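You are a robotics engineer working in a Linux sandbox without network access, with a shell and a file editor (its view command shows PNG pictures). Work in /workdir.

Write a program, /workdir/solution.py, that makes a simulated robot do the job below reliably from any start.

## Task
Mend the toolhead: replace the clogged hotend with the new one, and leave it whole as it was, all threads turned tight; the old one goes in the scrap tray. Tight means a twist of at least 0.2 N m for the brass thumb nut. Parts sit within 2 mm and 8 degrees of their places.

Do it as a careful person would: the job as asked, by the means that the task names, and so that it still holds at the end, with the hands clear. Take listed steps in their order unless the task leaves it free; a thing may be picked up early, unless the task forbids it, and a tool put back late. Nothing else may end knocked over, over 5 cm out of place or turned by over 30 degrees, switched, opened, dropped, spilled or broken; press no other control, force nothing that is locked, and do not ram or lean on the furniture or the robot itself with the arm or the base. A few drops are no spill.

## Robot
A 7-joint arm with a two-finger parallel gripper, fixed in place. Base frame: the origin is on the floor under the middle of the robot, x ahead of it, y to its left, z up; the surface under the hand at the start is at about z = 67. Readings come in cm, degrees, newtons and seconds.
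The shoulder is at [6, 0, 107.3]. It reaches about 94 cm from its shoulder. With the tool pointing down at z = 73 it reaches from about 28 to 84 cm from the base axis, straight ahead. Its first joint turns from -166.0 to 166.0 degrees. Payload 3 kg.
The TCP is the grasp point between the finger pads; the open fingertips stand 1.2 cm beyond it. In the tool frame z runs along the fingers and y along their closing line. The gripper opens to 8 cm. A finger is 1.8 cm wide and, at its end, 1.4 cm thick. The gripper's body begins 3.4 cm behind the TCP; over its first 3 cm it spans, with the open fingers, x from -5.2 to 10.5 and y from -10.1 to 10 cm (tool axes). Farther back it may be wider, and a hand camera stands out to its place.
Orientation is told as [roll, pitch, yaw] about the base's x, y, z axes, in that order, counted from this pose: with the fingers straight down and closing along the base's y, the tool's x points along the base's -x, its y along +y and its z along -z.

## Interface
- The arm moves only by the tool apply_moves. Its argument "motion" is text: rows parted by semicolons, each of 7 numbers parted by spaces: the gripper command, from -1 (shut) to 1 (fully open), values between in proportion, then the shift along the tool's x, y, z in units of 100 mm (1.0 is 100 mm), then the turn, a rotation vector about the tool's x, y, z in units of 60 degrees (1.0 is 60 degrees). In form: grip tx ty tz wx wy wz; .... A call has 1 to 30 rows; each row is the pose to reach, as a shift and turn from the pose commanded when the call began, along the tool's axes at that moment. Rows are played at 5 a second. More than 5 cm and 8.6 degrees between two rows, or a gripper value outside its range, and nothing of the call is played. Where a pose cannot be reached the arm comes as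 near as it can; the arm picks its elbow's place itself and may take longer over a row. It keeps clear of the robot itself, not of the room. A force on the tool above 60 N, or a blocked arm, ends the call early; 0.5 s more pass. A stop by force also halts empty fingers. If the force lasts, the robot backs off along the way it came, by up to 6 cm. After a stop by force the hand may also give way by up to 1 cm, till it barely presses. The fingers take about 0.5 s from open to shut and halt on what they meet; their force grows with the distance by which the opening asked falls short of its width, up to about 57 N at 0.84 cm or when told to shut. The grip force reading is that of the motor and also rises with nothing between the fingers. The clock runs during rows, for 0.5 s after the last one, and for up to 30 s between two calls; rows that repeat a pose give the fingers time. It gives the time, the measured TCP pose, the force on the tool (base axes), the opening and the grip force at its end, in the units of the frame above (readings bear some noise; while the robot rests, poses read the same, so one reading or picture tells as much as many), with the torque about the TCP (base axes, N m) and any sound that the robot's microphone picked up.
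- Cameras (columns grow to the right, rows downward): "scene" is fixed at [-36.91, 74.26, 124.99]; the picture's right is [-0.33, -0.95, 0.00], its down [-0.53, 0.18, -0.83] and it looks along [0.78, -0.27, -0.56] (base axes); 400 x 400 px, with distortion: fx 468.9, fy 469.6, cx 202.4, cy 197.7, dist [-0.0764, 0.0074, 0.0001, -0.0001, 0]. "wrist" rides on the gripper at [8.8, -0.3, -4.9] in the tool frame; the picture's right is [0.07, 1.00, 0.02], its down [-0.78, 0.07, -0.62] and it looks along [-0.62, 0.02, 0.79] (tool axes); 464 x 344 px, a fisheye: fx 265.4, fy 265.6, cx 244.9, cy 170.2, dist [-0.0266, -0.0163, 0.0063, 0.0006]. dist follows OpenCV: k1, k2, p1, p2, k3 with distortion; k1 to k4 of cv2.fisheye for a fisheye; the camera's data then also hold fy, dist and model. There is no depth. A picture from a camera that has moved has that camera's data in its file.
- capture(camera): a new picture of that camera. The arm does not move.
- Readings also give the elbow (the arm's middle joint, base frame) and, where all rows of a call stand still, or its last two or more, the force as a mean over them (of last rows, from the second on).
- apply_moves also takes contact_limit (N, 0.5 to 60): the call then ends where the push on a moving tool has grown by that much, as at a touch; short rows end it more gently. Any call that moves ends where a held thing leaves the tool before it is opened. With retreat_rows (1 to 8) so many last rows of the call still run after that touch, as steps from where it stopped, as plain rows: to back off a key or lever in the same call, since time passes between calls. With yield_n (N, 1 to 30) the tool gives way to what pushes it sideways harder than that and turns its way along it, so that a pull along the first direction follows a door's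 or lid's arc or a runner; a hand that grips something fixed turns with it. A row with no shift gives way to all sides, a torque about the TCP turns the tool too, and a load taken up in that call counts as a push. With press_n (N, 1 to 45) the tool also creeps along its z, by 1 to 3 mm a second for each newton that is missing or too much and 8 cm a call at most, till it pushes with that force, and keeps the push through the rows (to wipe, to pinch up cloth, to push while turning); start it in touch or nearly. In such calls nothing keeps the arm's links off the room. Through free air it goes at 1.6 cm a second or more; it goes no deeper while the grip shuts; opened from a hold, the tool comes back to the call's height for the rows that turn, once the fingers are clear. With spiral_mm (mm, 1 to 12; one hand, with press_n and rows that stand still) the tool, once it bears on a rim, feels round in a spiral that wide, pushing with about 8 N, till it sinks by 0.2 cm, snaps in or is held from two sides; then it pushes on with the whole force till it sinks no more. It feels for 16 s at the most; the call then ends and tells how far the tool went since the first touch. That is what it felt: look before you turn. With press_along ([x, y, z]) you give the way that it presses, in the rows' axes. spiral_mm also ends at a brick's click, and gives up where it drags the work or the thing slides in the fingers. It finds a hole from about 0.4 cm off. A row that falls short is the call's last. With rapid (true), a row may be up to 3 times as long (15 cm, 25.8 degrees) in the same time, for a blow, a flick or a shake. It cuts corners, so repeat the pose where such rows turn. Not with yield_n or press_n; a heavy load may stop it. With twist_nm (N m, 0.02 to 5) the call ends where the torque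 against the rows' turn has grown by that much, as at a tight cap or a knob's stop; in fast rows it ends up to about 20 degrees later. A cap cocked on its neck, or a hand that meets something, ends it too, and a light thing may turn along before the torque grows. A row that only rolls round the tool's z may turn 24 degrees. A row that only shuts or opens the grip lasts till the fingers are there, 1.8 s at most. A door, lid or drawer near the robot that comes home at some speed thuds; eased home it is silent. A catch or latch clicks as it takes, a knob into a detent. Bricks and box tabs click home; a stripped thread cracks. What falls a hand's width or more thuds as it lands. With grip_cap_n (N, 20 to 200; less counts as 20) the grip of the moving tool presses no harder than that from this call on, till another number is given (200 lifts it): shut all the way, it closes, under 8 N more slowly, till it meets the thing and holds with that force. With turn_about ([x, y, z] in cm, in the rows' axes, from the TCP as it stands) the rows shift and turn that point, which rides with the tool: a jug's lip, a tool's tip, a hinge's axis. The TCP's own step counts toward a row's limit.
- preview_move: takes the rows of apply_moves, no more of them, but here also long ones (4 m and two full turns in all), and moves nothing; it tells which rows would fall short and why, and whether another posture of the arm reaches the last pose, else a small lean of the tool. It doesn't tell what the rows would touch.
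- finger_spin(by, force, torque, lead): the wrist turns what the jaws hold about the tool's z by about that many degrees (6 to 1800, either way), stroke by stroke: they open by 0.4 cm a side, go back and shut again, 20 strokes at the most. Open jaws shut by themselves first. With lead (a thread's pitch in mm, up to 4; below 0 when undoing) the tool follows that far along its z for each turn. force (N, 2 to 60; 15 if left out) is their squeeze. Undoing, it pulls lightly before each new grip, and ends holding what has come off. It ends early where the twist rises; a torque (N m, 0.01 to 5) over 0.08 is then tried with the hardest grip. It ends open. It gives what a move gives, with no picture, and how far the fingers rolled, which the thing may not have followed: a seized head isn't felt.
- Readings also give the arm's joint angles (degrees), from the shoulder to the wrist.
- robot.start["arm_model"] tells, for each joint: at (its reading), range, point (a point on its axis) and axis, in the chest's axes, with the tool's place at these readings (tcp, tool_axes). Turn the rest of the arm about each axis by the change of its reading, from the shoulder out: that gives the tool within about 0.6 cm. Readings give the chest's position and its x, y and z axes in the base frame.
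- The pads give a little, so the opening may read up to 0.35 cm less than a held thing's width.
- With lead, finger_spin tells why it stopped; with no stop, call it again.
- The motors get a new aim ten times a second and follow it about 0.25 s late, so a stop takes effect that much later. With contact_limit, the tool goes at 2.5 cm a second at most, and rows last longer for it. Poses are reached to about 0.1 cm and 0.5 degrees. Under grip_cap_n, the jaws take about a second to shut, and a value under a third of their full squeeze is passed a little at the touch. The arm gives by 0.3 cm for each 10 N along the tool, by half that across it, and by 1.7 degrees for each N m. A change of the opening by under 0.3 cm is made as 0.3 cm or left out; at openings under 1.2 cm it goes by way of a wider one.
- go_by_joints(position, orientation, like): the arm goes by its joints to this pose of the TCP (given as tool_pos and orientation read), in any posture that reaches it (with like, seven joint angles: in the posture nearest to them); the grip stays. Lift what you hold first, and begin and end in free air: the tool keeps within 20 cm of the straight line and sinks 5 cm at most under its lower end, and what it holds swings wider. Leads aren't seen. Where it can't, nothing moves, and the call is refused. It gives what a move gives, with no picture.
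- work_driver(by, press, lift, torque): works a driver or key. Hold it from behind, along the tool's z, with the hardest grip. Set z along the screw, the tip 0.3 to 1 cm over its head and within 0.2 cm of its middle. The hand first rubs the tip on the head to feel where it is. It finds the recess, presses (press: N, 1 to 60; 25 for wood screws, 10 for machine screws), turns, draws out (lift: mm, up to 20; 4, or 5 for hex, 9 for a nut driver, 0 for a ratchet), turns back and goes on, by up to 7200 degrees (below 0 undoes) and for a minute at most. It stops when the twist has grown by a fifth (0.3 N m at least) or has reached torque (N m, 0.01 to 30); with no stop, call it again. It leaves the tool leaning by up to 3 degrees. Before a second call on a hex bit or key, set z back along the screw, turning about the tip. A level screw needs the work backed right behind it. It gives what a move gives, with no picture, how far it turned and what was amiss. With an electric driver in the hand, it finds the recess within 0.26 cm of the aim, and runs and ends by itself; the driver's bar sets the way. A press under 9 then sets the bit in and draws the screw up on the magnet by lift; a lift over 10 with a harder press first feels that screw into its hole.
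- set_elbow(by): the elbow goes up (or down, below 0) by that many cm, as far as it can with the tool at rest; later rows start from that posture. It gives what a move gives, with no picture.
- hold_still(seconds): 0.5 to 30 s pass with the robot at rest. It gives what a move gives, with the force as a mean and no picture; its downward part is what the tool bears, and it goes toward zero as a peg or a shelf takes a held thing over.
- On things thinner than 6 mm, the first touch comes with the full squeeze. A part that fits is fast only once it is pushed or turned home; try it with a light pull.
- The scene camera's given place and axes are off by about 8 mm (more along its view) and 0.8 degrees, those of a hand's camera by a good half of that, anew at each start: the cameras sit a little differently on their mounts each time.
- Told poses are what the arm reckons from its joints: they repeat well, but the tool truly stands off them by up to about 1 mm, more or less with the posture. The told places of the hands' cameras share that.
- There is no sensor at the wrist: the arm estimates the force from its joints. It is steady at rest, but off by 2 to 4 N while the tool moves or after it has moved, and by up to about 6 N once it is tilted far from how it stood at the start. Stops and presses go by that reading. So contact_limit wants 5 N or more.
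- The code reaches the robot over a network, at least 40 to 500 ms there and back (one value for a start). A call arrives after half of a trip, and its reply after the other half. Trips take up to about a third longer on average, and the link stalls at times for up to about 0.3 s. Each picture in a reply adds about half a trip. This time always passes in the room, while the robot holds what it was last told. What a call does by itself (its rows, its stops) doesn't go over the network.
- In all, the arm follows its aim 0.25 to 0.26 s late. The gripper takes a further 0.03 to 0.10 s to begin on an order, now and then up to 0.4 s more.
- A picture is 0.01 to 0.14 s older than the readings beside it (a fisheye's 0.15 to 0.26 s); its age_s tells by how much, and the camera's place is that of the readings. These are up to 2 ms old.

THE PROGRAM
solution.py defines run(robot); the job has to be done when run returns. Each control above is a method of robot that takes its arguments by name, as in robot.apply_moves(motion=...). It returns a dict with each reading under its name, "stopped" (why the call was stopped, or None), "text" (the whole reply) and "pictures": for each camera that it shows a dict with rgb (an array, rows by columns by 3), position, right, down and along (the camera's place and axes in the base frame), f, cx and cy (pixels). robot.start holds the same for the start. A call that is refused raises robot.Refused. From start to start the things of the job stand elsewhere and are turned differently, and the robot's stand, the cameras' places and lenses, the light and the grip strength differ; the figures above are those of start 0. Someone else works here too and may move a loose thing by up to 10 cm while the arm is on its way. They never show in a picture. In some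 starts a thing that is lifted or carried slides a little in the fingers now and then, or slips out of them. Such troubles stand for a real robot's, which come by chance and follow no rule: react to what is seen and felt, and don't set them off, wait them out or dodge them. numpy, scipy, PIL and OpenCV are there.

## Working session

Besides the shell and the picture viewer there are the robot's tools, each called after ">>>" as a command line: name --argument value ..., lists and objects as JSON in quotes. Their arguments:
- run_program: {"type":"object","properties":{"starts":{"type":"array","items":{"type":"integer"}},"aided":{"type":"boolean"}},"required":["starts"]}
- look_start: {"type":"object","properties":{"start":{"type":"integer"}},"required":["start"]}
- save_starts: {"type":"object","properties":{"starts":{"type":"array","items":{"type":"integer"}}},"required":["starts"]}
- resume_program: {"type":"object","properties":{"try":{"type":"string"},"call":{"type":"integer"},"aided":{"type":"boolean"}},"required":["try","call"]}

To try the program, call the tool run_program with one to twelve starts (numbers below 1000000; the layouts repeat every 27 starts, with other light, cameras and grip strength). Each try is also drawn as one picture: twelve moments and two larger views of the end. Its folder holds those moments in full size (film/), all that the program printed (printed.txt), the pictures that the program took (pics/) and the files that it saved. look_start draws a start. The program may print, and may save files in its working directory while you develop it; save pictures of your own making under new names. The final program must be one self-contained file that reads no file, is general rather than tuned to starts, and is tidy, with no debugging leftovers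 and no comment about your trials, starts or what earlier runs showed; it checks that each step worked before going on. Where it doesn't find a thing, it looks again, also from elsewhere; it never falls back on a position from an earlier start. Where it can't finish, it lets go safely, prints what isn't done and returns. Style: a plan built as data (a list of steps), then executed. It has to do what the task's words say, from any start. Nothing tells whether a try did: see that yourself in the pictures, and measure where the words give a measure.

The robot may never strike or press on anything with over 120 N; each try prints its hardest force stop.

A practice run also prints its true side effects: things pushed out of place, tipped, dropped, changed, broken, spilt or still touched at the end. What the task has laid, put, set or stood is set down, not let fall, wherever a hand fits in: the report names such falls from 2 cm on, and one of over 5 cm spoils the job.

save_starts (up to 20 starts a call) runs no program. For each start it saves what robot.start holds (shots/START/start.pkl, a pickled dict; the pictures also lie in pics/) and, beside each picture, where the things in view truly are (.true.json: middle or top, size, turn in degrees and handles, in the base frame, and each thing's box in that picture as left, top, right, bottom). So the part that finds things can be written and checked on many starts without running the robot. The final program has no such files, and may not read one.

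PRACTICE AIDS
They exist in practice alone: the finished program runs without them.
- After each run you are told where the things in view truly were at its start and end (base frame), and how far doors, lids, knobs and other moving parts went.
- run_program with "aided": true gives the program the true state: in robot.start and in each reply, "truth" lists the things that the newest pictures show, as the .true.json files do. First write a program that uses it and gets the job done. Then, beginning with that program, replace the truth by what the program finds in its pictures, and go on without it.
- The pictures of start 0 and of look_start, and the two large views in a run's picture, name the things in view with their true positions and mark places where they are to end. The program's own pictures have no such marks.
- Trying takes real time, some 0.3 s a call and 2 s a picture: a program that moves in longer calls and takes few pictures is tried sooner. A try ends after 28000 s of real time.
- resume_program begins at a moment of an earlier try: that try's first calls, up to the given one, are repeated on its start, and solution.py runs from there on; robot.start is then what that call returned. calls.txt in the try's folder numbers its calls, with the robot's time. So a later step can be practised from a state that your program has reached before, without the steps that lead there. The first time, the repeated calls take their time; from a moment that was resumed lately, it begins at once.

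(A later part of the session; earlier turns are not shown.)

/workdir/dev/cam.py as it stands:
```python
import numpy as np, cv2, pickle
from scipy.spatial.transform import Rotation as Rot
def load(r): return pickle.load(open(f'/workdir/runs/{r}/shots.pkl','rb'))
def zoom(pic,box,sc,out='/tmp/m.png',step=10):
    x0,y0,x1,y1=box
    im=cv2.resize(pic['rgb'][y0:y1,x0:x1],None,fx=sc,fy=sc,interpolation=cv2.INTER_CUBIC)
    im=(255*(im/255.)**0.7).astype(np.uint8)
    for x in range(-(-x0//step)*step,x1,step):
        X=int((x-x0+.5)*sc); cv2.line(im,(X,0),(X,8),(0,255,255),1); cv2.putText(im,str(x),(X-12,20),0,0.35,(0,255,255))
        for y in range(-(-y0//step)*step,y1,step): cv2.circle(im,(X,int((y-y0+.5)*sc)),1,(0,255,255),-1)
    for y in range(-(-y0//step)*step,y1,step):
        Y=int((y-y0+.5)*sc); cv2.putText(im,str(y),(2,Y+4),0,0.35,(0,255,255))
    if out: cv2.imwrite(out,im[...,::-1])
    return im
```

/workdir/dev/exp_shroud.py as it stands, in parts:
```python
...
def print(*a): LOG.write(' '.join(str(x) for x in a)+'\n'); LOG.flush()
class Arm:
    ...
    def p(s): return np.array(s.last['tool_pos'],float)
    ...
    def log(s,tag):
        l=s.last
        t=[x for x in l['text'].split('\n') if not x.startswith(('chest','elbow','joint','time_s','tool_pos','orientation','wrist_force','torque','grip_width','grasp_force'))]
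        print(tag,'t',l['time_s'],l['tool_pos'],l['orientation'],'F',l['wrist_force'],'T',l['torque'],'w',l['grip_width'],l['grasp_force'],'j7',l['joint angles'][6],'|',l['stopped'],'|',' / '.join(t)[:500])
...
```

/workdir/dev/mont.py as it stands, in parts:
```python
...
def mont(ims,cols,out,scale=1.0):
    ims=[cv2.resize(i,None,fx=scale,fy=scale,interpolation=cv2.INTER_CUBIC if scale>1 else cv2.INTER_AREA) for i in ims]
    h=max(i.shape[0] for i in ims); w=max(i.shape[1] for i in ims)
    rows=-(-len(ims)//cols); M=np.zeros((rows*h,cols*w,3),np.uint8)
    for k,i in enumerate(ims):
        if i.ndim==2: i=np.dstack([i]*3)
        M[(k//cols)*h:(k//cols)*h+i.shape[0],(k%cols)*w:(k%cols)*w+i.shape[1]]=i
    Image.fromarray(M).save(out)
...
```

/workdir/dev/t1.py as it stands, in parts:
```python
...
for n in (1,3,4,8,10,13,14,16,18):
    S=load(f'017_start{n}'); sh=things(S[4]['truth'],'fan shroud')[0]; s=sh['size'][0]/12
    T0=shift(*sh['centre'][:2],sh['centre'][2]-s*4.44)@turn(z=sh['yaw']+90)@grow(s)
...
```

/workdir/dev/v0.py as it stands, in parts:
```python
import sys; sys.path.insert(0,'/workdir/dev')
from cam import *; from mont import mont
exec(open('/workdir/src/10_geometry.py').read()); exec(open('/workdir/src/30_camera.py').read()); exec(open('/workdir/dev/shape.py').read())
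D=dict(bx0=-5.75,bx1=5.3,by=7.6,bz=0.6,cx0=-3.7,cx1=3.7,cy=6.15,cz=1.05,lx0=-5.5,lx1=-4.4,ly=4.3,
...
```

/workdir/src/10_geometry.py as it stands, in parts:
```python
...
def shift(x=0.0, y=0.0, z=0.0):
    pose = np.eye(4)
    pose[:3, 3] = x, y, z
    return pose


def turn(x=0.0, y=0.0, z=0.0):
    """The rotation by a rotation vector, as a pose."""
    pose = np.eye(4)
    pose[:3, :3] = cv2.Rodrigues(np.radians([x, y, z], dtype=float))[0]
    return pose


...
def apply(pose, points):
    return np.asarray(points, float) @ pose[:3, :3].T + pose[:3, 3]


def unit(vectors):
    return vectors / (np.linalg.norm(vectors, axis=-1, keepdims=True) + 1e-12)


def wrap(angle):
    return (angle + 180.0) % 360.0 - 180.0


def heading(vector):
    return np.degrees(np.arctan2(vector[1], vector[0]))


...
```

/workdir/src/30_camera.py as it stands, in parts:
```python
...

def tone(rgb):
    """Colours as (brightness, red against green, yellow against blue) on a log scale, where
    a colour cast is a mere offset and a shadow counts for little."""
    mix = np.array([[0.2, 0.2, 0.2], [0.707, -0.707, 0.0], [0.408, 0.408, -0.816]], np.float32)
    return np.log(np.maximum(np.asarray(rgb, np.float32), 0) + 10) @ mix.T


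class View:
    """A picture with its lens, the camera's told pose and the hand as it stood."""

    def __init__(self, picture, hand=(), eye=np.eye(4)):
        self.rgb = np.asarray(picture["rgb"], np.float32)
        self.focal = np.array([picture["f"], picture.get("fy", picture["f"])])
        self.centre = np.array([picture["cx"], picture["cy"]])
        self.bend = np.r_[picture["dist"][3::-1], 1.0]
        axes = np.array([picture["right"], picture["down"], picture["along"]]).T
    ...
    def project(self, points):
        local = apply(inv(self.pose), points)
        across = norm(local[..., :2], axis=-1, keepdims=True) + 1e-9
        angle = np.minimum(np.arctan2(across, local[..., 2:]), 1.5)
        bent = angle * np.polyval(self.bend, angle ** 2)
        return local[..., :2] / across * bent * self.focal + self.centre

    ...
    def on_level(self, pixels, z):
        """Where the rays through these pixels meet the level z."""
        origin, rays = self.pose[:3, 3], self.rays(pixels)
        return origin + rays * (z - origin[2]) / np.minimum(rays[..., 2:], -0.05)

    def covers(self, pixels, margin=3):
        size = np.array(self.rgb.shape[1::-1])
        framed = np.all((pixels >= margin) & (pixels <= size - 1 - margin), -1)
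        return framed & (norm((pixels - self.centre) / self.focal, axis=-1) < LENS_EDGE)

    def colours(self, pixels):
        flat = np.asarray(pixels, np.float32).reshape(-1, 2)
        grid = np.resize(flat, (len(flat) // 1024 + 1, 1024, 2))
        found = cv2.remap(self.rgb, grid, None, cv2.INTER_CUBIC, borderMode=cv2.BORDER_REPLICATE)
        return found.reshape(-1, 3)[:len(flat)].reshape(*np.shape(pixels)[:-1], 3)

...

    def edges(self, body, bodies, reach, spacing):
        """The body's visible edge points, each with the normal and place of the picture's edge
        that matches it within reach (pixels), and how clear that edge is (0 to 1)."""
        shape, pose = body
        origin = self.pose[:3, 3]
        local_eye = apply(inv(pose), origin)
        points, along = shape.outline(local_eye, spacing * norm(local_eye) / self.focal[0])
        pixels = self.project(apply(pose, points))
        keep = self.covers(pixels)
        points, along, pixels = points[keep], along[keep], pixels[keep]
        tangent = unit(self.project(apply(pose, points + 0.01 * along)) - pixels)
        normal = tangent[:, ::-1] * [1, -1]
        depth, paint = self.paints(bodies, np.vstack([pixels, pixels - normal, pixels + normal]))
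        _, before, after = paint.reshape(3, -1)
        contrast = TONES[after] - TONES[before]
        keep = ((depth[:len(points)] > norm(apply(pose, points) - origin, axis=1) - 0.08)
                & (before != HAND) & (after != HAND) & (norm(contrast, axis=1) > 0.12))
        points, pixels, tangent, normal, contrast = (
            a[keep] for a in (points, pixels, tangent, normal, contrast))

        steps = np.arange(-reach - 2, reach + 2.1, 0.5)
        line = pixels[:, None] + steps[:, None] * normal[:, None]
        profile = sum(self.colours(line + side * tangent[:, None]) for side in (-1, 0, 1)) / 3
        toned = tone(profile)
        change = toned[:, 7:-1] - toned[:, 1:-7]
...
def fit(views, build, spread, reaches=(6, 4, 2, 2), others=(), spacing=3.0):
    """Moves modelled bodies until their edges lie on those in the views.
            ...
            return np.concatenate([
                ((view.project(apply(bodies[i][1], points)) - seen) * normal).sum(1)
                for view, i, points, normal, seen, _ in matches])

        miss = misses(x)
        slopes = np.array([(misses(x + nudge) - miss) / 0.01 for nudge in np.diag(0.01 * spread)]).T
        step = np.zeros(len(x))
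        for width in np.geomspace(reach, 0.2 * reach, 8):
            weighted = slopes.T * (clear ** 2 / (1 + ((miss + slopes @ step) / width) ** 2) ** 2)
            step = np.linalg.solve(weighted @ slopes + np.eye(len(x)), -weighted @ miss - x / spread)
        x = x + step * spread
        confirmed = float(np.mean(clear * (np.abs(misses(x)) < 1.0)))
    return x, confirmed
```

```bash
cd /workdir
cat > src/20_shapes.py <<'E'


# ---------------------------------------------------------------- what things look like

def tone(rgb):
    """Colours as (brightness, red against green, yellow against blue) on a log scale, where
    a colour cast is a mere offset."""
    mix = np.array([[0.2, 0.2, 0.2], [0.707, -0.707, 0.0], [0.408, 0.408, -0.816]], np.float32)
    return np.log(np.maximum(np.asarray(rgb, np.float32), 0) + 10) @ mix.T


# The usual tone of each paint, counted from white.
PAINTS = {
    "bench": (-0.15, 0.07, 0.22), "hand": (-0.22, 0.03, 0.06), "white": (0.0, 0.0, 0.0),
    "grey": (-0.2, -0.01, -0.04), "green": (-0.15, -0.07, 0.06), "slate": (-0.57, -0.01, 0.0),
    "steel": (-0.31, 0.02, 0.02), "orange": (-0.43, 0.37, 0.64), "black": (-0.8, 0.0, -0.04),
    "brass": (-0.45, 0.17, 0.9), "knurl": (-0.73, 0.41, 1.2), "hole": (-1.2, 0.25, 0.65),
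    "blue": (-0.4, -0.34, -0.63), "burnt": (-0.78, 0.11, 0.15), "red": (-0.55, 0.64, 0.47),
}
TONES = np.array(list(PAINTS.values()), np.float32)
PAINT = {name: index for index, name in enumerate(PAINTS)}


def box(paint, x, y, z):
    return paint, (x, y, z), (0, 0, 0)


def post(paint, x, y, radius, z):
    return paint, ((x - radius, x + radius), (y - radius, y + radius), z), (1, 1, 0)


def rod(paint, x, radius):
    return paint, (x, (-radius, radius), (-radius, radius)), (0, 1, 1)


class Shape:
    """A thing made of painted boxes and cylinders."""

    def __init__(self, solids, scale=1.0):
        paints, spans, rounds = zip(*solids)
        spans = scale * np.array(spans, float)
        self.paint = np.array([PAINT[paint] for paint in paints])
        self.middle, self.half = spans.mean(2), np.ptp(spans, axis=2) / 2
        self.round = np.array(rounds, bool)
        self.radius = norm(np.abs(spans).max(2), axis=1).max()
        self.skin = self.outline(np.full(3, 50.0), 0.4)[0]

    def cast(self, pose, origin, rays):
        """How far each ray goes till it meets the shape, and the paint that it meets."""
        back = inv(pose)
        origin, rays = apply(back, origin), rays @ back[:3, :3].T
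        near = norm(np.cross(unit(rays), origin), axis=1) < self.radius
        start = (origin - self.middle) / self.half
        way = rays[near, None] / self.half + 1e-12
        a = (way ** 2 * self.round).sum(2) + 1e-12
        b = (way * start * self.round).sum(2)
        root = b * b - a * ((start ** 2 * self.round).sum(1) - 1)
        chord = np.sqrt(np.maximum(root, 0))
        enter = np.maximum((-start / way - 1 / np.abs(way)).max(2), (-b - chord) / a)
        leave = np.minimum((-start / way + 1 / np.abs(way)).min(2), (-b + chord) / a)
        hits = np.where((root > 0) & (enter < leave) & (enter > 0), enter, np.inf)
        depth, paint = np.full(len(rays), np.inf), np.zeros(len(rays), int)
        depth[near], paint[near] = hits.min(1), self.paint[hits.argmin(1)]
        return depth, paint

    def outline(self, eye, spacing):
        """Points, with their directions, on the edges and on the contours as seen from eye."""
        points, along, axes = [], [], np.eye(3)
        for middle, half, curved in zip(self.middle, self.half, self.round):
            if curved.any():
                (u, v), (axis,) = axes[curved], axes[~curved]
                count = int(2 * np.pi * (half @ u) / spacing) + 6
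                angles = np.linspace(0, 2 * np.pi, count, endpoint=False)[:, None]
                for end in (-1, 1) if half @ axis > 0.02 else (0,):
                    points.append(middle + half * (np.cos(angles) * u + np.sin(angles) * v + end * axis))
                    along.append(np.cos(angles) * v - np.sin(angles) * u)
                seen = (eye - middle) / half
                graze = np.arccos(1 / max(np.hypot(seen @ u, seen @ v), 1.0))
                sides = np.arctan2(seen @ v, seen @ u) + np.array([-graze, graze])
                lines = [(np.cos(side) * u + np.sin(side) * v, axis) for side in sides]
            else:
                lines = [(a * axes[i - 1] + b * axes[i - 2], axes[i])
                         for i in range(3) for a in (-1, 1) for b in (-1, 1)]
            for corner, axis in lines:
                count = int(2 * (half @ axis) / spacing)
                places = (2 * np.arange(count)[:, None] + 1) / max(count, 1) - 1
                points.append(middle + half * (corner + places * axis))
                along.append(np.tile(axis, (count, 1)))
        return np.vstack(points), np.vstack(along)


def cast(bodies, origin, rays):
    """The depth and the paint of the nearest of these bodies, (shape, pose), along each ray."""
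    depth, paint = np.full(len(rays), np.inf), np.full(len(rays), PAINT["bench"])
    for shape, pose in bodies:
        reach, hit = shape.cast(pose, origin, rays)
        paint = np.where(reach < depth, hit, paint)
        depth = np.minimum(depth, reach)
    return depth, paint


# The toolhead's design, for a shroud 12 cm long; its true size is measured. The x axis runs along
# the hotend away from the nozzle, y along the shroud, and z up from the bench.
SIDES = (-1, 1)
STUD_Y, STUD_TOP, POST_TOP, HOTEND_Z = 4.85, 4.87, 3.67, 2.42
PLATE_TOP, FAN_TOP, NUT_TOP = 0.41, 1.5, 1.83
MOUNT = [
    box("grey", (-5.48, 5.52), (-7.68, 7.68), (0, 0.8)),
    box("white", (-5.33, -4.15), (-4.36, 4.36), (0.5, 0.82)),
    box("green", (-3.48, 3.85), (-6.05, 6.05), (1.31, 1.33)),
    *(post("green", 0, side * STUD_Y, 0.86, (1.33, POST_TOP)) for side in SIDES),
    *(post("steel", 0, side * STUD_Y, 0.28, (POST_TOP, STUD_TOP)) for side in SIDES),
    *(box("slate", (-2.7, -1.65), (side * 1.15, side * 1.66), (1.33, 2.5)) for side in SIDES),
    *(box("slate", (2.0, 2.47), (side * 0.63, side * 1.75), (1.33, 3.16)) for side in SIDES),
]
SHROUD = [
    box("orange", (-2.13, 2.13), (-6.0, 6.0), (0, PLATE_TOP)),
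    box("black", (-1.88, 1.88), (-1.88, 1.88), (PLATE_TOP, FAN_TOP)),
    post("white", 0, 0, 0.63, (FAN_TOP, FAN_TOP + 0.02)),
    *(post("white", 1.59 * a, 1.59 * b, 0.19, (FAN_TOP, FAN_TOP + 0.02)) for a in SIDES for b in SIDES),
    *(post("hole", 0, side * STUD_Y, 0.33, (PLATE_TOP, PLATE_TOP + 0.01)) for side in SIDES),
]
NUT = [
    post("knurl", 0, 0, 1.18, (0.79, NUT_TOP)),
    post("knurl", 0, 0, 0.7, (0, 0.79)),
    post("brass", 0, 0, 1.18, (NUT_TOP, NUT_TOP + 0.01)),
    post("hole", 0, 0, 0.3, (NUT_TOP, NUT_TOP + 0.02)),
    post("brass", 0, 0, 1.17, (0.78, 0.79)),
    post("brass", 0, 0, 0.69, (-0.01, 0)),
    post("hole", 0, 0, 0.3, (-0.02, 0)),
]


def hotend(block, body, nozzle):
    return [
        box(block, (-2.69, -1.6), (-1.04, 1.04), (-1.04, 1.04)),
        rod(nozzle, (-3.2, -2.69), 0.25),
        rod(body, (-1.38, 1.3), 1.05),
        rod(body, (-1.6, 2.56), 0.6),
        rod(body, (1.65, 1.97), 0.75),
        rod(body, (2.56, 2.95), 0.75),
        rod("black", (2.95, 3.2), 0.33),
    ]


def tray(length, width, height):
    x, y, wall = length / 2, width / 2, 0.35
    return [
        box("red", (-x, x), (-y, y), (0, 0.4)),
        *(box("red", (side * x, side * (x - wall)), (-y, y), (0, height)) for side in SIDES),
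        *(box("red", (-x, x), (side * y, side * (y - wall)), (0, height)) for side in SIDES),
    ]


# The hand in the tool's frame; a finger is counted from its pad.
TIP = 1.25
FINGER = Shape([
    box("hand", (-0.95, 0.95), (0.0, 1.45), (-1.1, TIP)),
    box("hand", (-0.95, 0.95), (0.7, 2.2), (-1.9, -0.6)),
    box("hand", (-0.95, 0.95), (1.3, 3.2), (-3.4, -1.4)),
])
PALM = Shape([
    box("hand", (-2.6, 2.6), (-10.1, 10.1), (-6.4, -3.4)),
    box("hand", (-5.2, 0.0), (-5.0, 5.0), (-6.4, -4.6)),
])
CAMERA = Shape([box("hand", (2.6, 10.5), (-3.0, 3.0), (-6.4, -4.4))])


def hand(tool, opening):
    """The fingers and the palm as bodies."""
    return [(FINGER, tool @ turn(z=side) @ shift(y=opening / 2)) for side in (0, 180)] + [(PALM, tool)]
E
python - <<'E'
s=open('/workdir/src/30_camera.py').read()
a=s.index('def tone'); b=s.index('class View')
s=s[:a]+'LENS_EDGE = 0.97  # the fisheye shows nothing farther than this from its axis (radians)\n\n\n'+s[b:]
a=s.index('        origin, rays = self.pose[:3, 3], self.rays(pixels)\n        depth, paint'); b=s.index('    def edges')
s=s[:a]+'        return cast([*bodies, *self.hand], self.pose[:3, 3], self.rays(pixels))\n\n'+s[b:]
s=s.replace('(before != HAND) & (after != HAND) & (norm(contrast, axis=1) > 0.12))','(before != PAINT["hand"]) & (after != PAINT["hand"]) & (before != after))')
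open('/workdir/src/30_camera.py','w').write(s)
E
cat > dev/v.py <<'E'
import sys,glob,time; sys.path.insert(0,'/workdir/dev')
from cam import *; from mont import mont
for _f in sorted(glob.glob('/workdir/src/*.py')): exec(compile(open(_f).read(),_f,'exec'))
np.set_printoptions(linewidth=250,precision=2,suppress=True)
def tp(p):
    T=np.eye(4); T[:3,:3]=p['R']; T[:3,3]=p['p']; return T
def mk(p,eye=None):
    v=View(p,hand(tp(p),p['w']),p.get('eye',np.eye(4)) if eye is None else eye); v.tool=tp(p); v.pic=p; return v
def draw(v,bodies,others=(),sc=3,reach=2,crop=True,handm=False):
    im=cv2.resize(np.clip(v.rgb,0,255).astype(np.uint8),None,fx=sc,fy=sc,interpolation=cv2.INTER_CUBIC); P=[]
    if handm:
        g=np.stack(np.meshgrid(np.arange(0,464,4),np.arange(0,344,4)),-1).reshape(-1,2)
        for q in g[(v.paints([],g)[1]==1)|~v.covers(g)]: cv2.circle(im,tuple(int((a+.5)*sc) for a in q),1,(255,0,255),-1)
    for b in bodies:
        pts,n,seen,cl=v.edges(b,[*bodies,*others],reach,3.0); px=v.project(apply(b[1],pts)); P.append(px)
        for a,s,c in zip(px,seen,cl):
            A=tuple(int((q+.5)*sc) for q in a); B=tuple(int((q+.5)*sc) for q in s)
            if c>0.4: cv2.line(im,A,B,(255,255,0),1)
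            cv2.circle(im,A,1,(0,255,0) if c>0.4 and norm(a-s)<1 else (255,0,0) if c>0.4 else (0,120,255),-1)
    if crop and P and len(np.vstack(P)):
        P=np.vstack(P); lo=np.maximum(P.min(0)-12,0)*sc; hi=(P.max(0)+12)*sc; im=im[int(lo[1]):int(hi[1]),int(lo[0]):int(hi[0])]
    return im
def things(tr,name): return [t for t in (tr or []) if t['name']==name and 'centre' in t]
def eyeof(e): return shift(*e[:3])@turn(*e[3:6])
E
cat > /tmp/t.py <<'E'
exec(open('/workdir/dev/v.py').read())
F=pickle.load(open('/tmp/fits.pkl','rb')); T,eye=pickle.load(open('/tmp/s0.pkl','rb'))
a=load('010_start0'); b=load('011_start0'); d=load('007_start0')
ims=[draw(mk(p,eye),[],sc=1.8,handm=True) for p in (a[1],b[7],d[0])]
ims+=[draw(mk(load(f'017_start{n}')[5],eyeof(F[n][1])),[],sc=1.8,handm=True) for n in (1,10,16)]
mont(ims,2,'/tmp/m.png')
E
python /tmp/t.py
```

```text
(no output)
```

View /tmp/m.png

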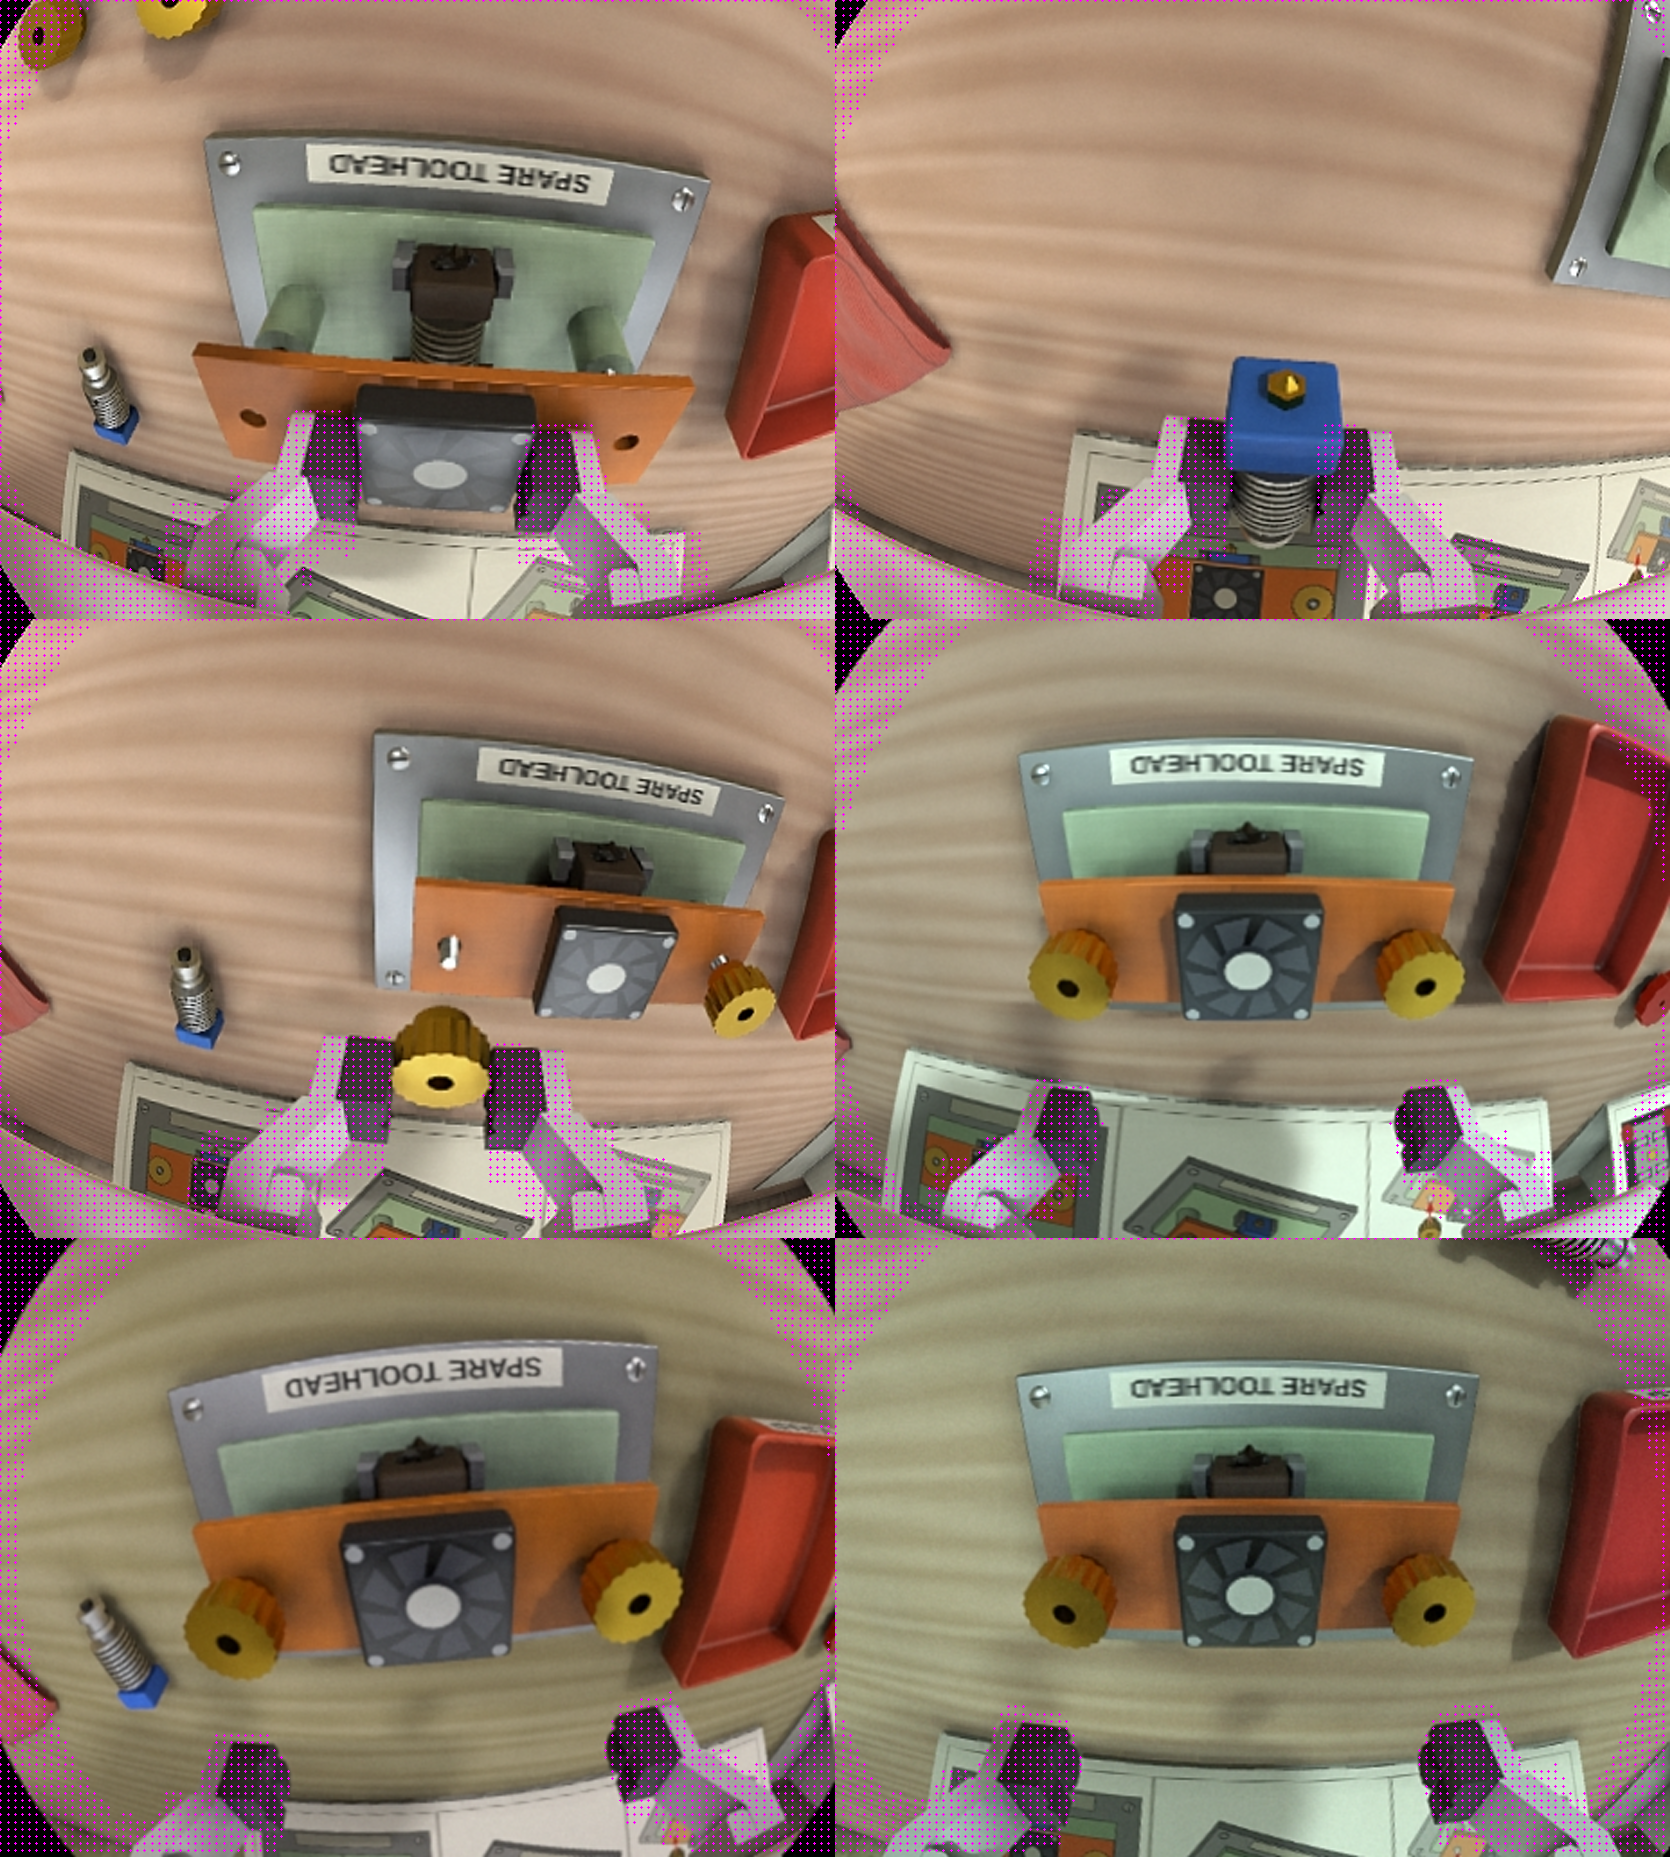

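```bash
cd /workdir && sed -i 's/LENS_EDGE = 0.97/LENS_EDGE = 1.0/' src/30_camera.py && python - <<'E'
s=open('/workdir/src/30_camera.py').read()
s=s.replace('''    def colours(self''','''    def grid(self, step):
        """Every so-manieth pixel of the picture."""
        rows, columns = np.mgrid[0:self.rgb.shape[0]:step, 0:self.rgb.shape[1]:step]
        pixels = np.column_stack([columns.ravel(), rows.ravel()])
        return pixels[self.covers(pixels)]

    def colours(self''')
s=s.replace("weighted = slopes.T * (clear ** 2 /","weighted = slopes.T * (0.3 * clear ** 2 /")
open('/workdir/src/30_camera.py','w').write(s)
E
cat > src/40_finding.py <<'E'


# ---------------------------------------------------------------- finding things

class Palette:
    """How the paints look in this light."""

    scatter = np.abs(TONES) * [0, 0.15, 0.17] + [0.2, 0.025, 0.045]

    def __init__(self, view):
        pixels = view.grid(3)
        fingers = pixels[view.paints([], pixels)[1] == PAINT["hand"]]
        self.tones = TONES + np.median(tone(view.colours(fingers)), 0) - TONES[PAINT["hand"]]

    def learn(self, views, bodies):
        """Takes the tones from views of bodies whose poses are known."""
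        paints = np.concatenate([view.paints(bodies, view.grid(4))[1] for view in views])
        tones = np.vstack([tone(view.colours(view.grid(4))) for view in views])
        for name in ("bench", "white", "grey", "green", "orange", "brass", "knurl"):
            self.tones[PAINT[name]] = np.median(tones[paints == PAINT[name]], 0)

    def unlike(self, tones, paints):
        """How unlike the tones are to the paints, as a negative log likelihood."""
        scatter = self.scatter[paints]
        distance = (((tones - self.tones[paints]) / scatter) ** 2).sum(-1)
        return 2.5 * np.log1p(distance / 3) + np.log(scatter.prod(-1))

    def shows(self, rgb, names):
        """Where the colours are more like one of the named paints than like any other."""
        costs = self.unlike(tone(rgb)[..., None, :], np.arange(len(TONES)))
        return np.isin(costs.argmin(-1), [PAINT[name] for name in names])

    def blobs(self, view, names, join=1):
        """The pixels of each patch of the named paints, largest first; gaps of join are bridged."""
        pixels = view.grid(2)
        pixels = pixels[self.shows(view.rgb[pixels[:, 1], pixels[:, 0]], names)]
        pixels = pixels[view.paints([], pixels)[1] != PAINT["hand"]]
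        mask = np.zeros(view.rgb.shape[:2], np.uint8)
        mask[pixels[:, 1], pixels[:, 0]] = 1
        count, labels = cv2.connectedComponents(cv2.dilate(mask, np.ones((join + 2, join + 2))))
        patches = [pixels[labels[pixels[:, 1], pixels[:, 0]] == label] for label in range(1, count)]
        return sorted((patch for patch in patches if len(patch) >= 10), key=len, reverse=True)

    def support(self, view, shape, poses, scene):
        """For each pose, how much better the shape explains the colours there than the scene
        does without it, as a mean over its pixels."""
        place = poses[0][:3, 3]
        radius = 2 * shape.radius * view.focal[0] / norm(place - view.pose[:3, 3])
        pixels = view.grid(max(1, int(radius / 22)))
        pixels = pixels[norm(pixels - view.project(place), axis=1) < radius]
        tones, rays = tone(view.colours(pixels)), view.rays(pixels)
        behind, paints = view.paints(scene, pixels)
        without, gains = self.unlike(tones, paints), []
        for pose in poses:
            depth, paints = shape.cast(pose, view.pose[:3, 3], rays)
            seen = depth < behind
            gain = np.clip(without[seen] - self.unlike(tones[seen], paints[seen]), -3, 3)
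            gains.append(gain.sum() / (seen.sum() + 10))
        return np.array(gains)


UNIT_SHAPES = [Shape(MOUNT), Shape(SHROUD), Shape(NUT), Shape(NUT)]


def assembly(pose, slack=(0.1, 0.1)):
    """The bodies of the whole toolhead; slack is how far each nut stands above its seat."""
    nuts = [shift(0, side * STUD_Y, POST_TOP + PLATE_TOP + gap) for side, gap in zip(SIDES, slack)]
    return [(shape, pose @ seat) for shape, seat in zip(UNIT_SHAPES, [shift(), shift(z=POST_TOP), *nuts])]


def spot_toolhead(view, palette):
    """The toolhead's pose in one view, taken to be of the design's size, or None."""
    best, most = None, 0.4
    camera = view.pose[:3, 3]
    for patch in palette.blobs(view, ["orange", "knurl"], join=25)[:6]:
        flat = view.on_level(patch, camera[2] - 1) - camera
        lengthwise = np.linalg.svd(flat - flat.mean(0), full_matrices=False)[2][0]
        low, high = np.percentile(flat @ lengthwise, [1, 99])
        middle = flat.mean(0) + ((low + high) / 2 - flat.mean(0) @ lengthwise) * lengthwise
        drop = 11.8 / max(high - low, 1e-3)
        for side in (-90, 90) if 12 < drop < 60 else ():
            start = shift(*camera + middle * drop - 4 * UP) @ turn(z=heading(lengthwise) + side)

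            def build(x):
                return assembly(shift(*middle * x[0]) @ start @ shift(x[1], x[2]) @ turn(z=x[3]))

            x, confirmed = fit([view], build, [4, 1, 1, 8], (8, 6, 4, 3, 2))
            if confirmed > most:
                best, most = build(x)[0][1], confirmed
    spot_toolhead.most = most
    return best
E
cat > /tmp/t.py <<'E'
exec(open('/workdir/dev/v.py').read().replace('XX',''))
src=open('/workdir/src/40_finding.py').read().replace('None, 0.4','None, 0.0'); exec(src)
for n in (1,3,4,8,10,13,14,16,17,18):
    S=load(f'017_start{n}'); sh=[t for p in S for t in things(p['truth'],'fan shroud')][0]
    for i in range(4):
        v=mk(S[i]); t=time.time(); pal=Palette(v); T=spot_toolhead(v,pal); px=v.project(sh['centre'])
        print(n,i,'true px',px.round(),'conf %.2f'%spot_toolhead.most, None if T is None else (round(norm(v.project(apply(T,[0,0,4.4]))-px)),round(wrap(heading(T[:,0])-sh['yaw']-90))),'%.1fs'%(time.time()-t))
E
python /tmp/t.py
```

```text
1 0 true px [ 77. 166.] conf 0.11 (57, 155) 0.5s
1 1 true px [257. 195.] conf 0.18 (80, -23) 0.7s
1 2 true px [394. 159.] conf 0.11 (36, 3) 0.7s
1 3 true px [226.  95.] conf 0.31 (127, -25) 1.1s
3 0 true px [ 67. 213.] conf 0.22 (300, 169) 1.2s
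3 1 true px [270. 230.] conf 0.00 None 0.0s
3 2 true px [419. 174.] conf 0.79 (7, 1) 0.5s
3 3 true px [227.  98.] conf 0.84 (7, 1) 1.4s
4 0 true px [ 56. 169.] conf 0.14 (272, 159) 0.4s
4 1 true px [246. 199.] conf 0.24 (149, 127) 1.0s
4 2 true px [392. 165.] conf 0.09 (86, 159) 0.3s
4 3 true px [217.  66.] conf 0.10 (155, 154) 1.4s
8 0 true px [ 80. 165.] conf 0.16 (77, -1) 0.9s
8 1 true px [269. 180.] conf 0.25 (136, 126) 0.8s
8 2 true px [414. 131.] conf 0.24 (131, -53) 0.7s
8 3 true px [226.  62.] conf 0.82 (6, 0) 1.5s
10 0 true px [ 97. 147.] conf 0.11 (91, -15) 0.3s
10 1 true px [269. 158.] conf 0.16 (124, -2) 0.5s
10 2 true px [393. 113.] conf 0.09 (120, 166) 0.3s
10 3 true px [233. 106.] conf 0.57 (165, -24) 0.8s
13 0 true px [ 74. 135.] conf 0.14 (80, 156) 0.2s
13 1 true px [270. 163.] conf 0.21 (108, -16) 1.2s
13 2 true px [419. 124.] conf 0.81 (3, 0) 0.3s
13 3 true px [235.  71.] conf 0.40 (163, 161) 1.3s
14 0 true px [ 64. 157.] conf 0.16 (261, 162) 0.6s
14 1 true px [263. 189.] conf 0.14 (191, 174) 0.9s
14 2 true px [416. 144.] conf 0.20 (207, -48) 0.8s
14 3 true px [225.  63.] conf 0.28 (174, -36) 1.7s
16 0 true px [ 72. 209.] conf 0.19 (59, -20) 0.7s
16 1 true px [262. 240.] conf 0.16 (152, -121) 0.2s
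16 2 true px [413. 196.] conf 0.15 (19, -173) 0.6s
16 3 true px [231. 102.] conf 0.88 (6, 0) 1.1s
17 0 true px [133. 207.] conf 0.24 (91, -52) 0.8s
17 1 true px [172. 194.] conf 0.44 (94, -25) 0.6s
17 2 true px [172. 194.] conf 0.44 (94, -25) 0.5s
17 3 true px [176. 191.] conf 0.16 (149, 90) 0.6s
18 0 true px [113. 159.] conf 0.30 (105, -47) 0.4s
18 1 true px [277. 195.] conf 0.29 (126, -38) 0.5s
18 2 true px [410. 173.] conf 0.15 (21, 170) 0.5s
18 3 true px [254.  87.] conf 0.15 (169, -24) 0.7s
```

```bash
cd /workdir && cat > /tmp/t.py <<'E'
exec(open('/workdir/dev/v.py').read())
COL=np.array([(175,150,110),(255,0,255),(255,255,255),(140,143,150),(100,220,100),(80,80,80),(0,255,255),(255,120,0),(0,0,0),(255,255,0),(140,90,0),(60,0,60),(0,0,255),(70,40,20),(255,0,0)],np.uint8)
ims=[]
for n,i in ((1,1),(3,1),(4,3),(10,3),(14,3),(18,3)):
    S=load(f'017_start{n}'); v=mk(S[i]); pal=Palette(v)
    c=pal.unlike(tone(v.rgb)[...,None,:],np.arange(len(TONES))).argmin(-1)
    ims+=[S[i]['rgb'],COL[c]]
mont(ims,4,'/tmp/m.png')
E
python /tmp/t.py
```

```text
(no output)
```

View /tmp/m.png

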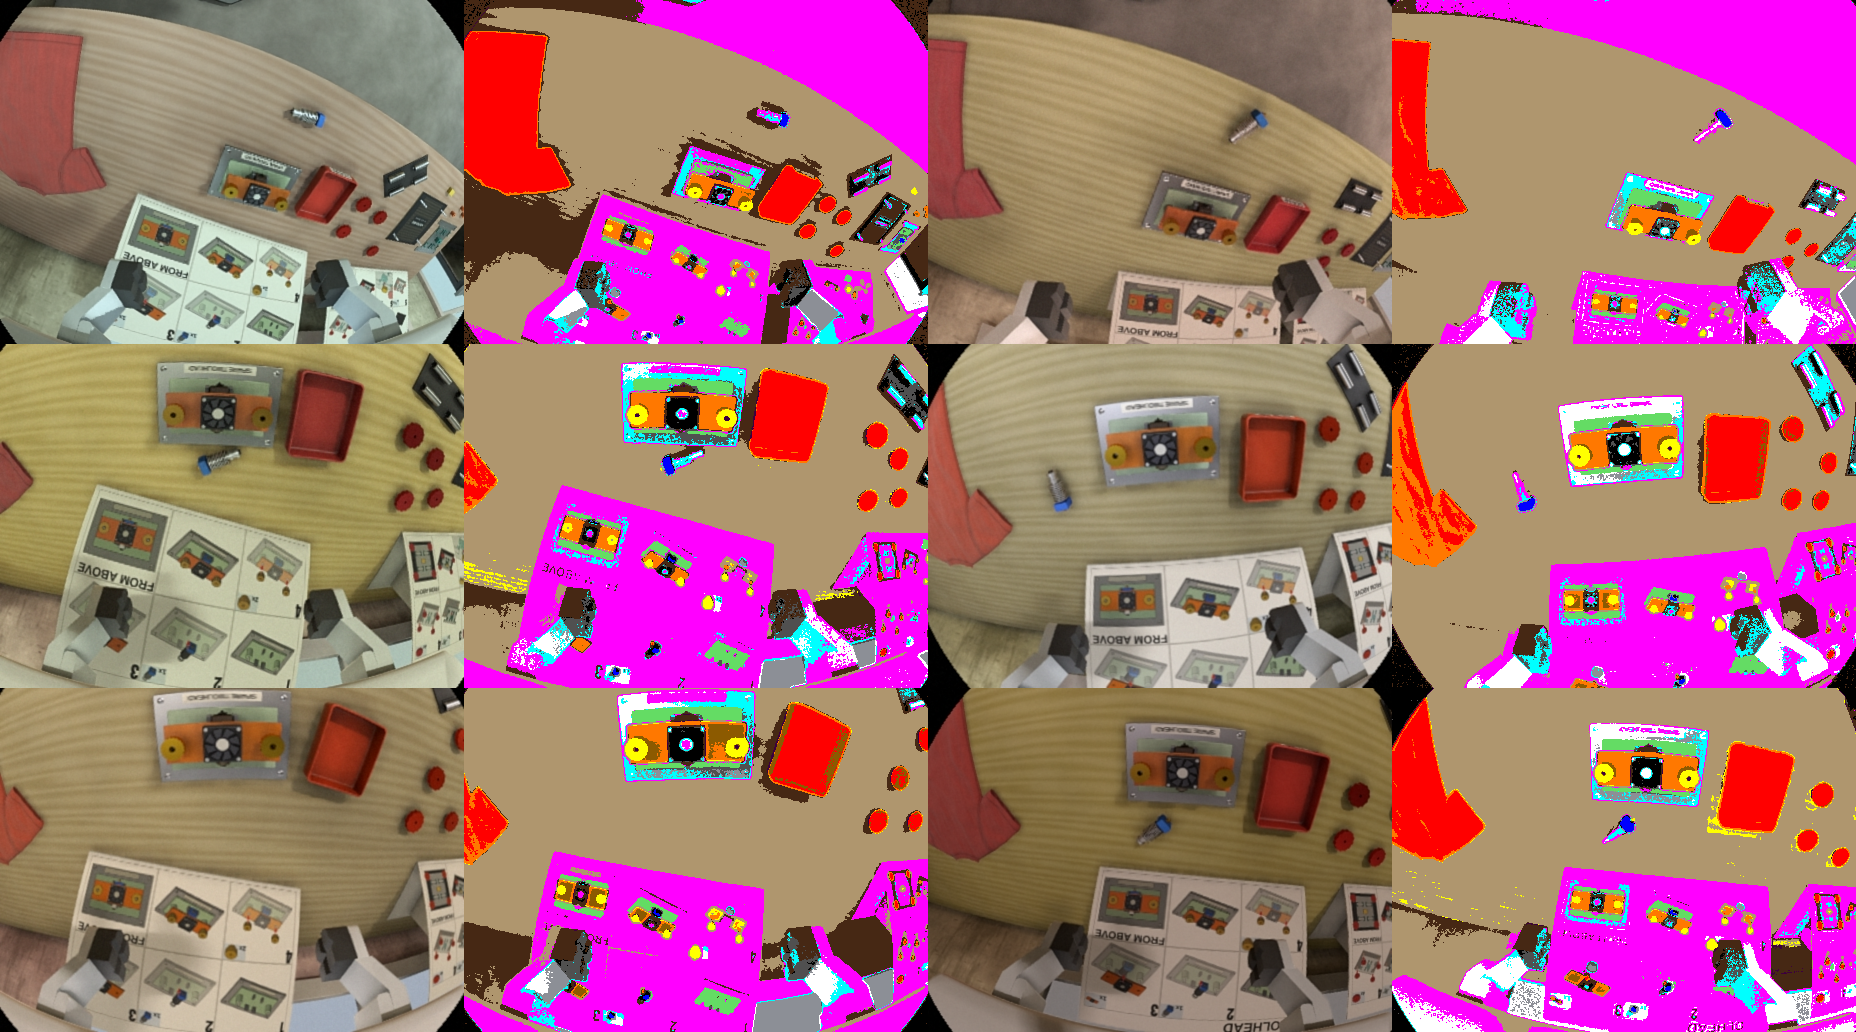

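```bash
cd /workdir && python - <<'E'
s=open('src/40_finding.py').read()
a=s.index('    def shows('); b=s.index('    def support')
s=s[:a]+'''    def shows(self, rgb, names):
        """Where the colours are more like one of the named paints than like any other."""
        tones = tone(rgb)
        costs = [self.unlike(tones, paint) for paint in range(len(TONES))]
        return np.isin(np.argmin(costs, 0), [PAINT[name] for name in names])

    def blobs(self, view, names):
        """The pixels of each patch of the named paints, largest first."""
        labels, _ = ndimage.label(ndimage.binary_opening(self.shows(view.rgb, names), np.ones((3, 3))))
        patches = [np.column_stack(where[::-1])
                   for where in ndimage.value_indices(labels, ignore_value=0).values()]
        return sorted((patch for patch in patches if len(patch) >= 20 and view.covers(patch.mean(0))),
                      key=len, reverse=True)

'''+s[b:]
s=s.replace("    scatter = np.abs(TONES) * [0, 0.15, 0.17] + [0.2, 0.025, 0.045]\n","    scatter = np.float32(np.abs(TONES) * [0, 0.15, 0.17] + [0.2, 0.025, 0.045])\n")
a=s.index('def spot_toolhead')
s=s[:a]+'''def spot_toolhead(view, palette):
    """The toolhead's pose in one view, taken to be of the design's size, or None. It is known by
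    two brass nuts with orange between them, and from its drawings by the bench around it."""
    best, most = None, 0.5
    camera = view.pose[:3, 3]
    nuts = [view.on_level(patch.mean(0), camera[2] - 1) - camera
            for patch in palette.blobs(view, ["brass"])[:25]]
    plate = [(x, y, POST_TOP + PLATE_TOP) for x in (-1.7, -1, 1, 1.7) for y in (-3.3, -2.6, 2.6, 3.3)]
    around = [(x, y, 0) for x in (-8, 8) for y in range(-9, 10, 2)]
    for first, second in itertools.permutations(nuts, 2):
        middle, drop = (first + second) / 2, 2 * STUD_Y / (norm(second - first) + 1e-6)
        start = (shift(*camera + middle * drop) @ turn(z=heading(second - first) - 90)
                 @ shift(z=-POST_TOP - PLATE_TOP - NUT_TOP))
        orange, paper = (palette.shows(view.colours(view.project(apply(start, points))), names).mean()
                         for points, names in ((plate, ["orange", "knurl"]), (around, ["paper"])))
        if not 12 < drop < 65 or orange < 0.4 or paper > 0.6:
            continue

        def build(x):
            return assembly(shift(*middle * x[0]) @ start @ shift(x[1], x[2]) @ turn(z=x[3]))

        x, confirmed = fit([view], build, [3, 1, 1, 5], (5, 3, 2, 2))
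        if confirmed > most:
            best, most = build(x)[0][1], confirmed
    return best
'''
open('src/40_finding.py','w').write(s)
s=open('src/20_shapes.py').read()
s=s.replace('''"bench": (-0.15, 0.07, 0.22), "hand": (-0.22, 0.03, 0.06), "white": (0.0, 0.0, 0.0),''','''"bench": (-0.15, 0.07, 0.22), "paper": (-0.22, 0.03, 0.06), "white": (0.0, 0.0, 0.0),''')
s=s.replace('''"red": (-0.55, 0.64, 0.47),\n''','''"red": (-0.55, 0.64, 0.47),\n    "hand": (-0.22, 0.03, 0.06),\n''')
open('src/20_shapes.py','w').write(s)
E
cat > /tmp/t.py <<'E'
exec(open('/workdir/dev/v.py').read())
src=open('/workdir/src/40_finding.py').read().replace('None, 0.5','None, 0.0').replace('    return best','    spot_toolhead.most=most\n    return best'); exec(src)
for n in (1,3,4,8,10,13,14,16,17,18):
    S=load(f'017_start{n}'); sh=[t for p in S for t in things(p['truth'],'fan shroud')][0]
    for i in range(4):
        v=mk(S[i]); t=time.time(); pal=Palette(v); T=spot_toolhead(v,pal); px=v.project(sh['centre'])
        print(n,i,'true px',px.round(),'conf %.2f'%spot_toolhead.most, None if T is None else (round(norm(v.project(apply(T,[0,0,4.4]))-px)),round(wrap(heading(T[:,0])-sh['yaw']-90))),'%.1fs'%(time.time()-t))
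E
python /tmp/t.py
```

```text
1 0 true px [ 77. 166.] conf 0.86 (2, 0) 0.3s
1 1 true px [257. 195.] conf 0.87 (2, 0) 0.4s
1 2 true px [394. 159.] conf 0.83 (1, 0) 0.2s
1 3 true px [226.  95.] conf 0.90 (1, 0) 0.3s
3 0 true px [ 67. 213.] conf 0.81 (2, 1) 0.3s
3 1 true px [270. 230.] conf 0.85 (4, 1) 0.4s
3 2 true px [419. 174.] conf 0.79 (7, 1) 0.2s
3 3 true px [227.  98.] conf 0.84 (7, 1) 0.5s
4 0 true px [ 56. 169.] conf 0.79 (1, 0) 0.2s
4 1 true px [246. 199.] conf 0.80 (1, 0) 0.4s
4 2 true px [392. 165.] conf 0.77 (2, 0) 0.2s
4 3 true px [217.  66.] conf 0.92 (2, 0) 0.5s
8 0 true px [ 80. 165.] conf 0.85 (2, 0) 0.2s
8 1 true px [269. 180.] conf 0.67 (6, 0) 0.3s
8 2 true px [414. 131.] conf 0.00 None 0.1s
8 3 true px [226.  62.] conf 0.82 (6, 0) 0.3s
10 0 true px [ 97. 147.] conf 0.87 (2, 1) 0.4s
10 1 true px [269. 158.] conf 0.85 (3, 1) 0.4s
10 2 true px [393. 113.] conf 0.87 (3, 0) 0.4s
10 3 true px [233. 106.] conf 0.85 (3, 0) 0.5s
13 0 true px [ 74. 135.] conf 0.00 None 0.1s
13 1 true px [270. 163.] conf 0.77 (2, 0) 0.4s
13 2 true px [419. 124.] conf 0.81 (3, 0) 0.4s
13 3 true px [235.  71.] conf 0.78 (2, 0) 0.3s
14 0 true px [ 64. 157.] conf 0.85 (6, 1) 0.3s
14 1 true px [263. 189.] conf 0.83 (6, 1) 0.4s
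14 2 true px [416. 144.] conf 0.23 (144, -16) 0.2s
14 3 true px [225.  63.] conf 0.83 (9, 1) 0.5s
16 0 true px [ 72. 209.] conf 0.79 (5, 0) 0.2s
16 1 true px [262. 240.] conf 0.85 (2, 0) 0.4s
16 2 true px [413. 196.] conf 0.82 (4, 0) 0.2s
16 3 true px [231. 102.] conf 0.87 (6, 0) 0.5s
17 0 true px [133. 207.] conf 0.00 None 0.1s
17 1 true px [172. 194.] conf 0.00 None 0.1s
17 2 true px [172. 194.] conf 0.00 None 0.1s
17 3 true px [176. 191.] conf 0.84 (1, 0) 0.5s
18 0 true px [113. 159.] conf 0.82 (2, 1) 0.2s
18 1 true px [277. 195.] conf 0.88 (3, 1) 0.2s
18 2 true px [410. 173.] conf 0.80 (4, 0) 0.4s
18 3 true px [254.  87.] conf 0.93 (4, 0) 0.5s
```

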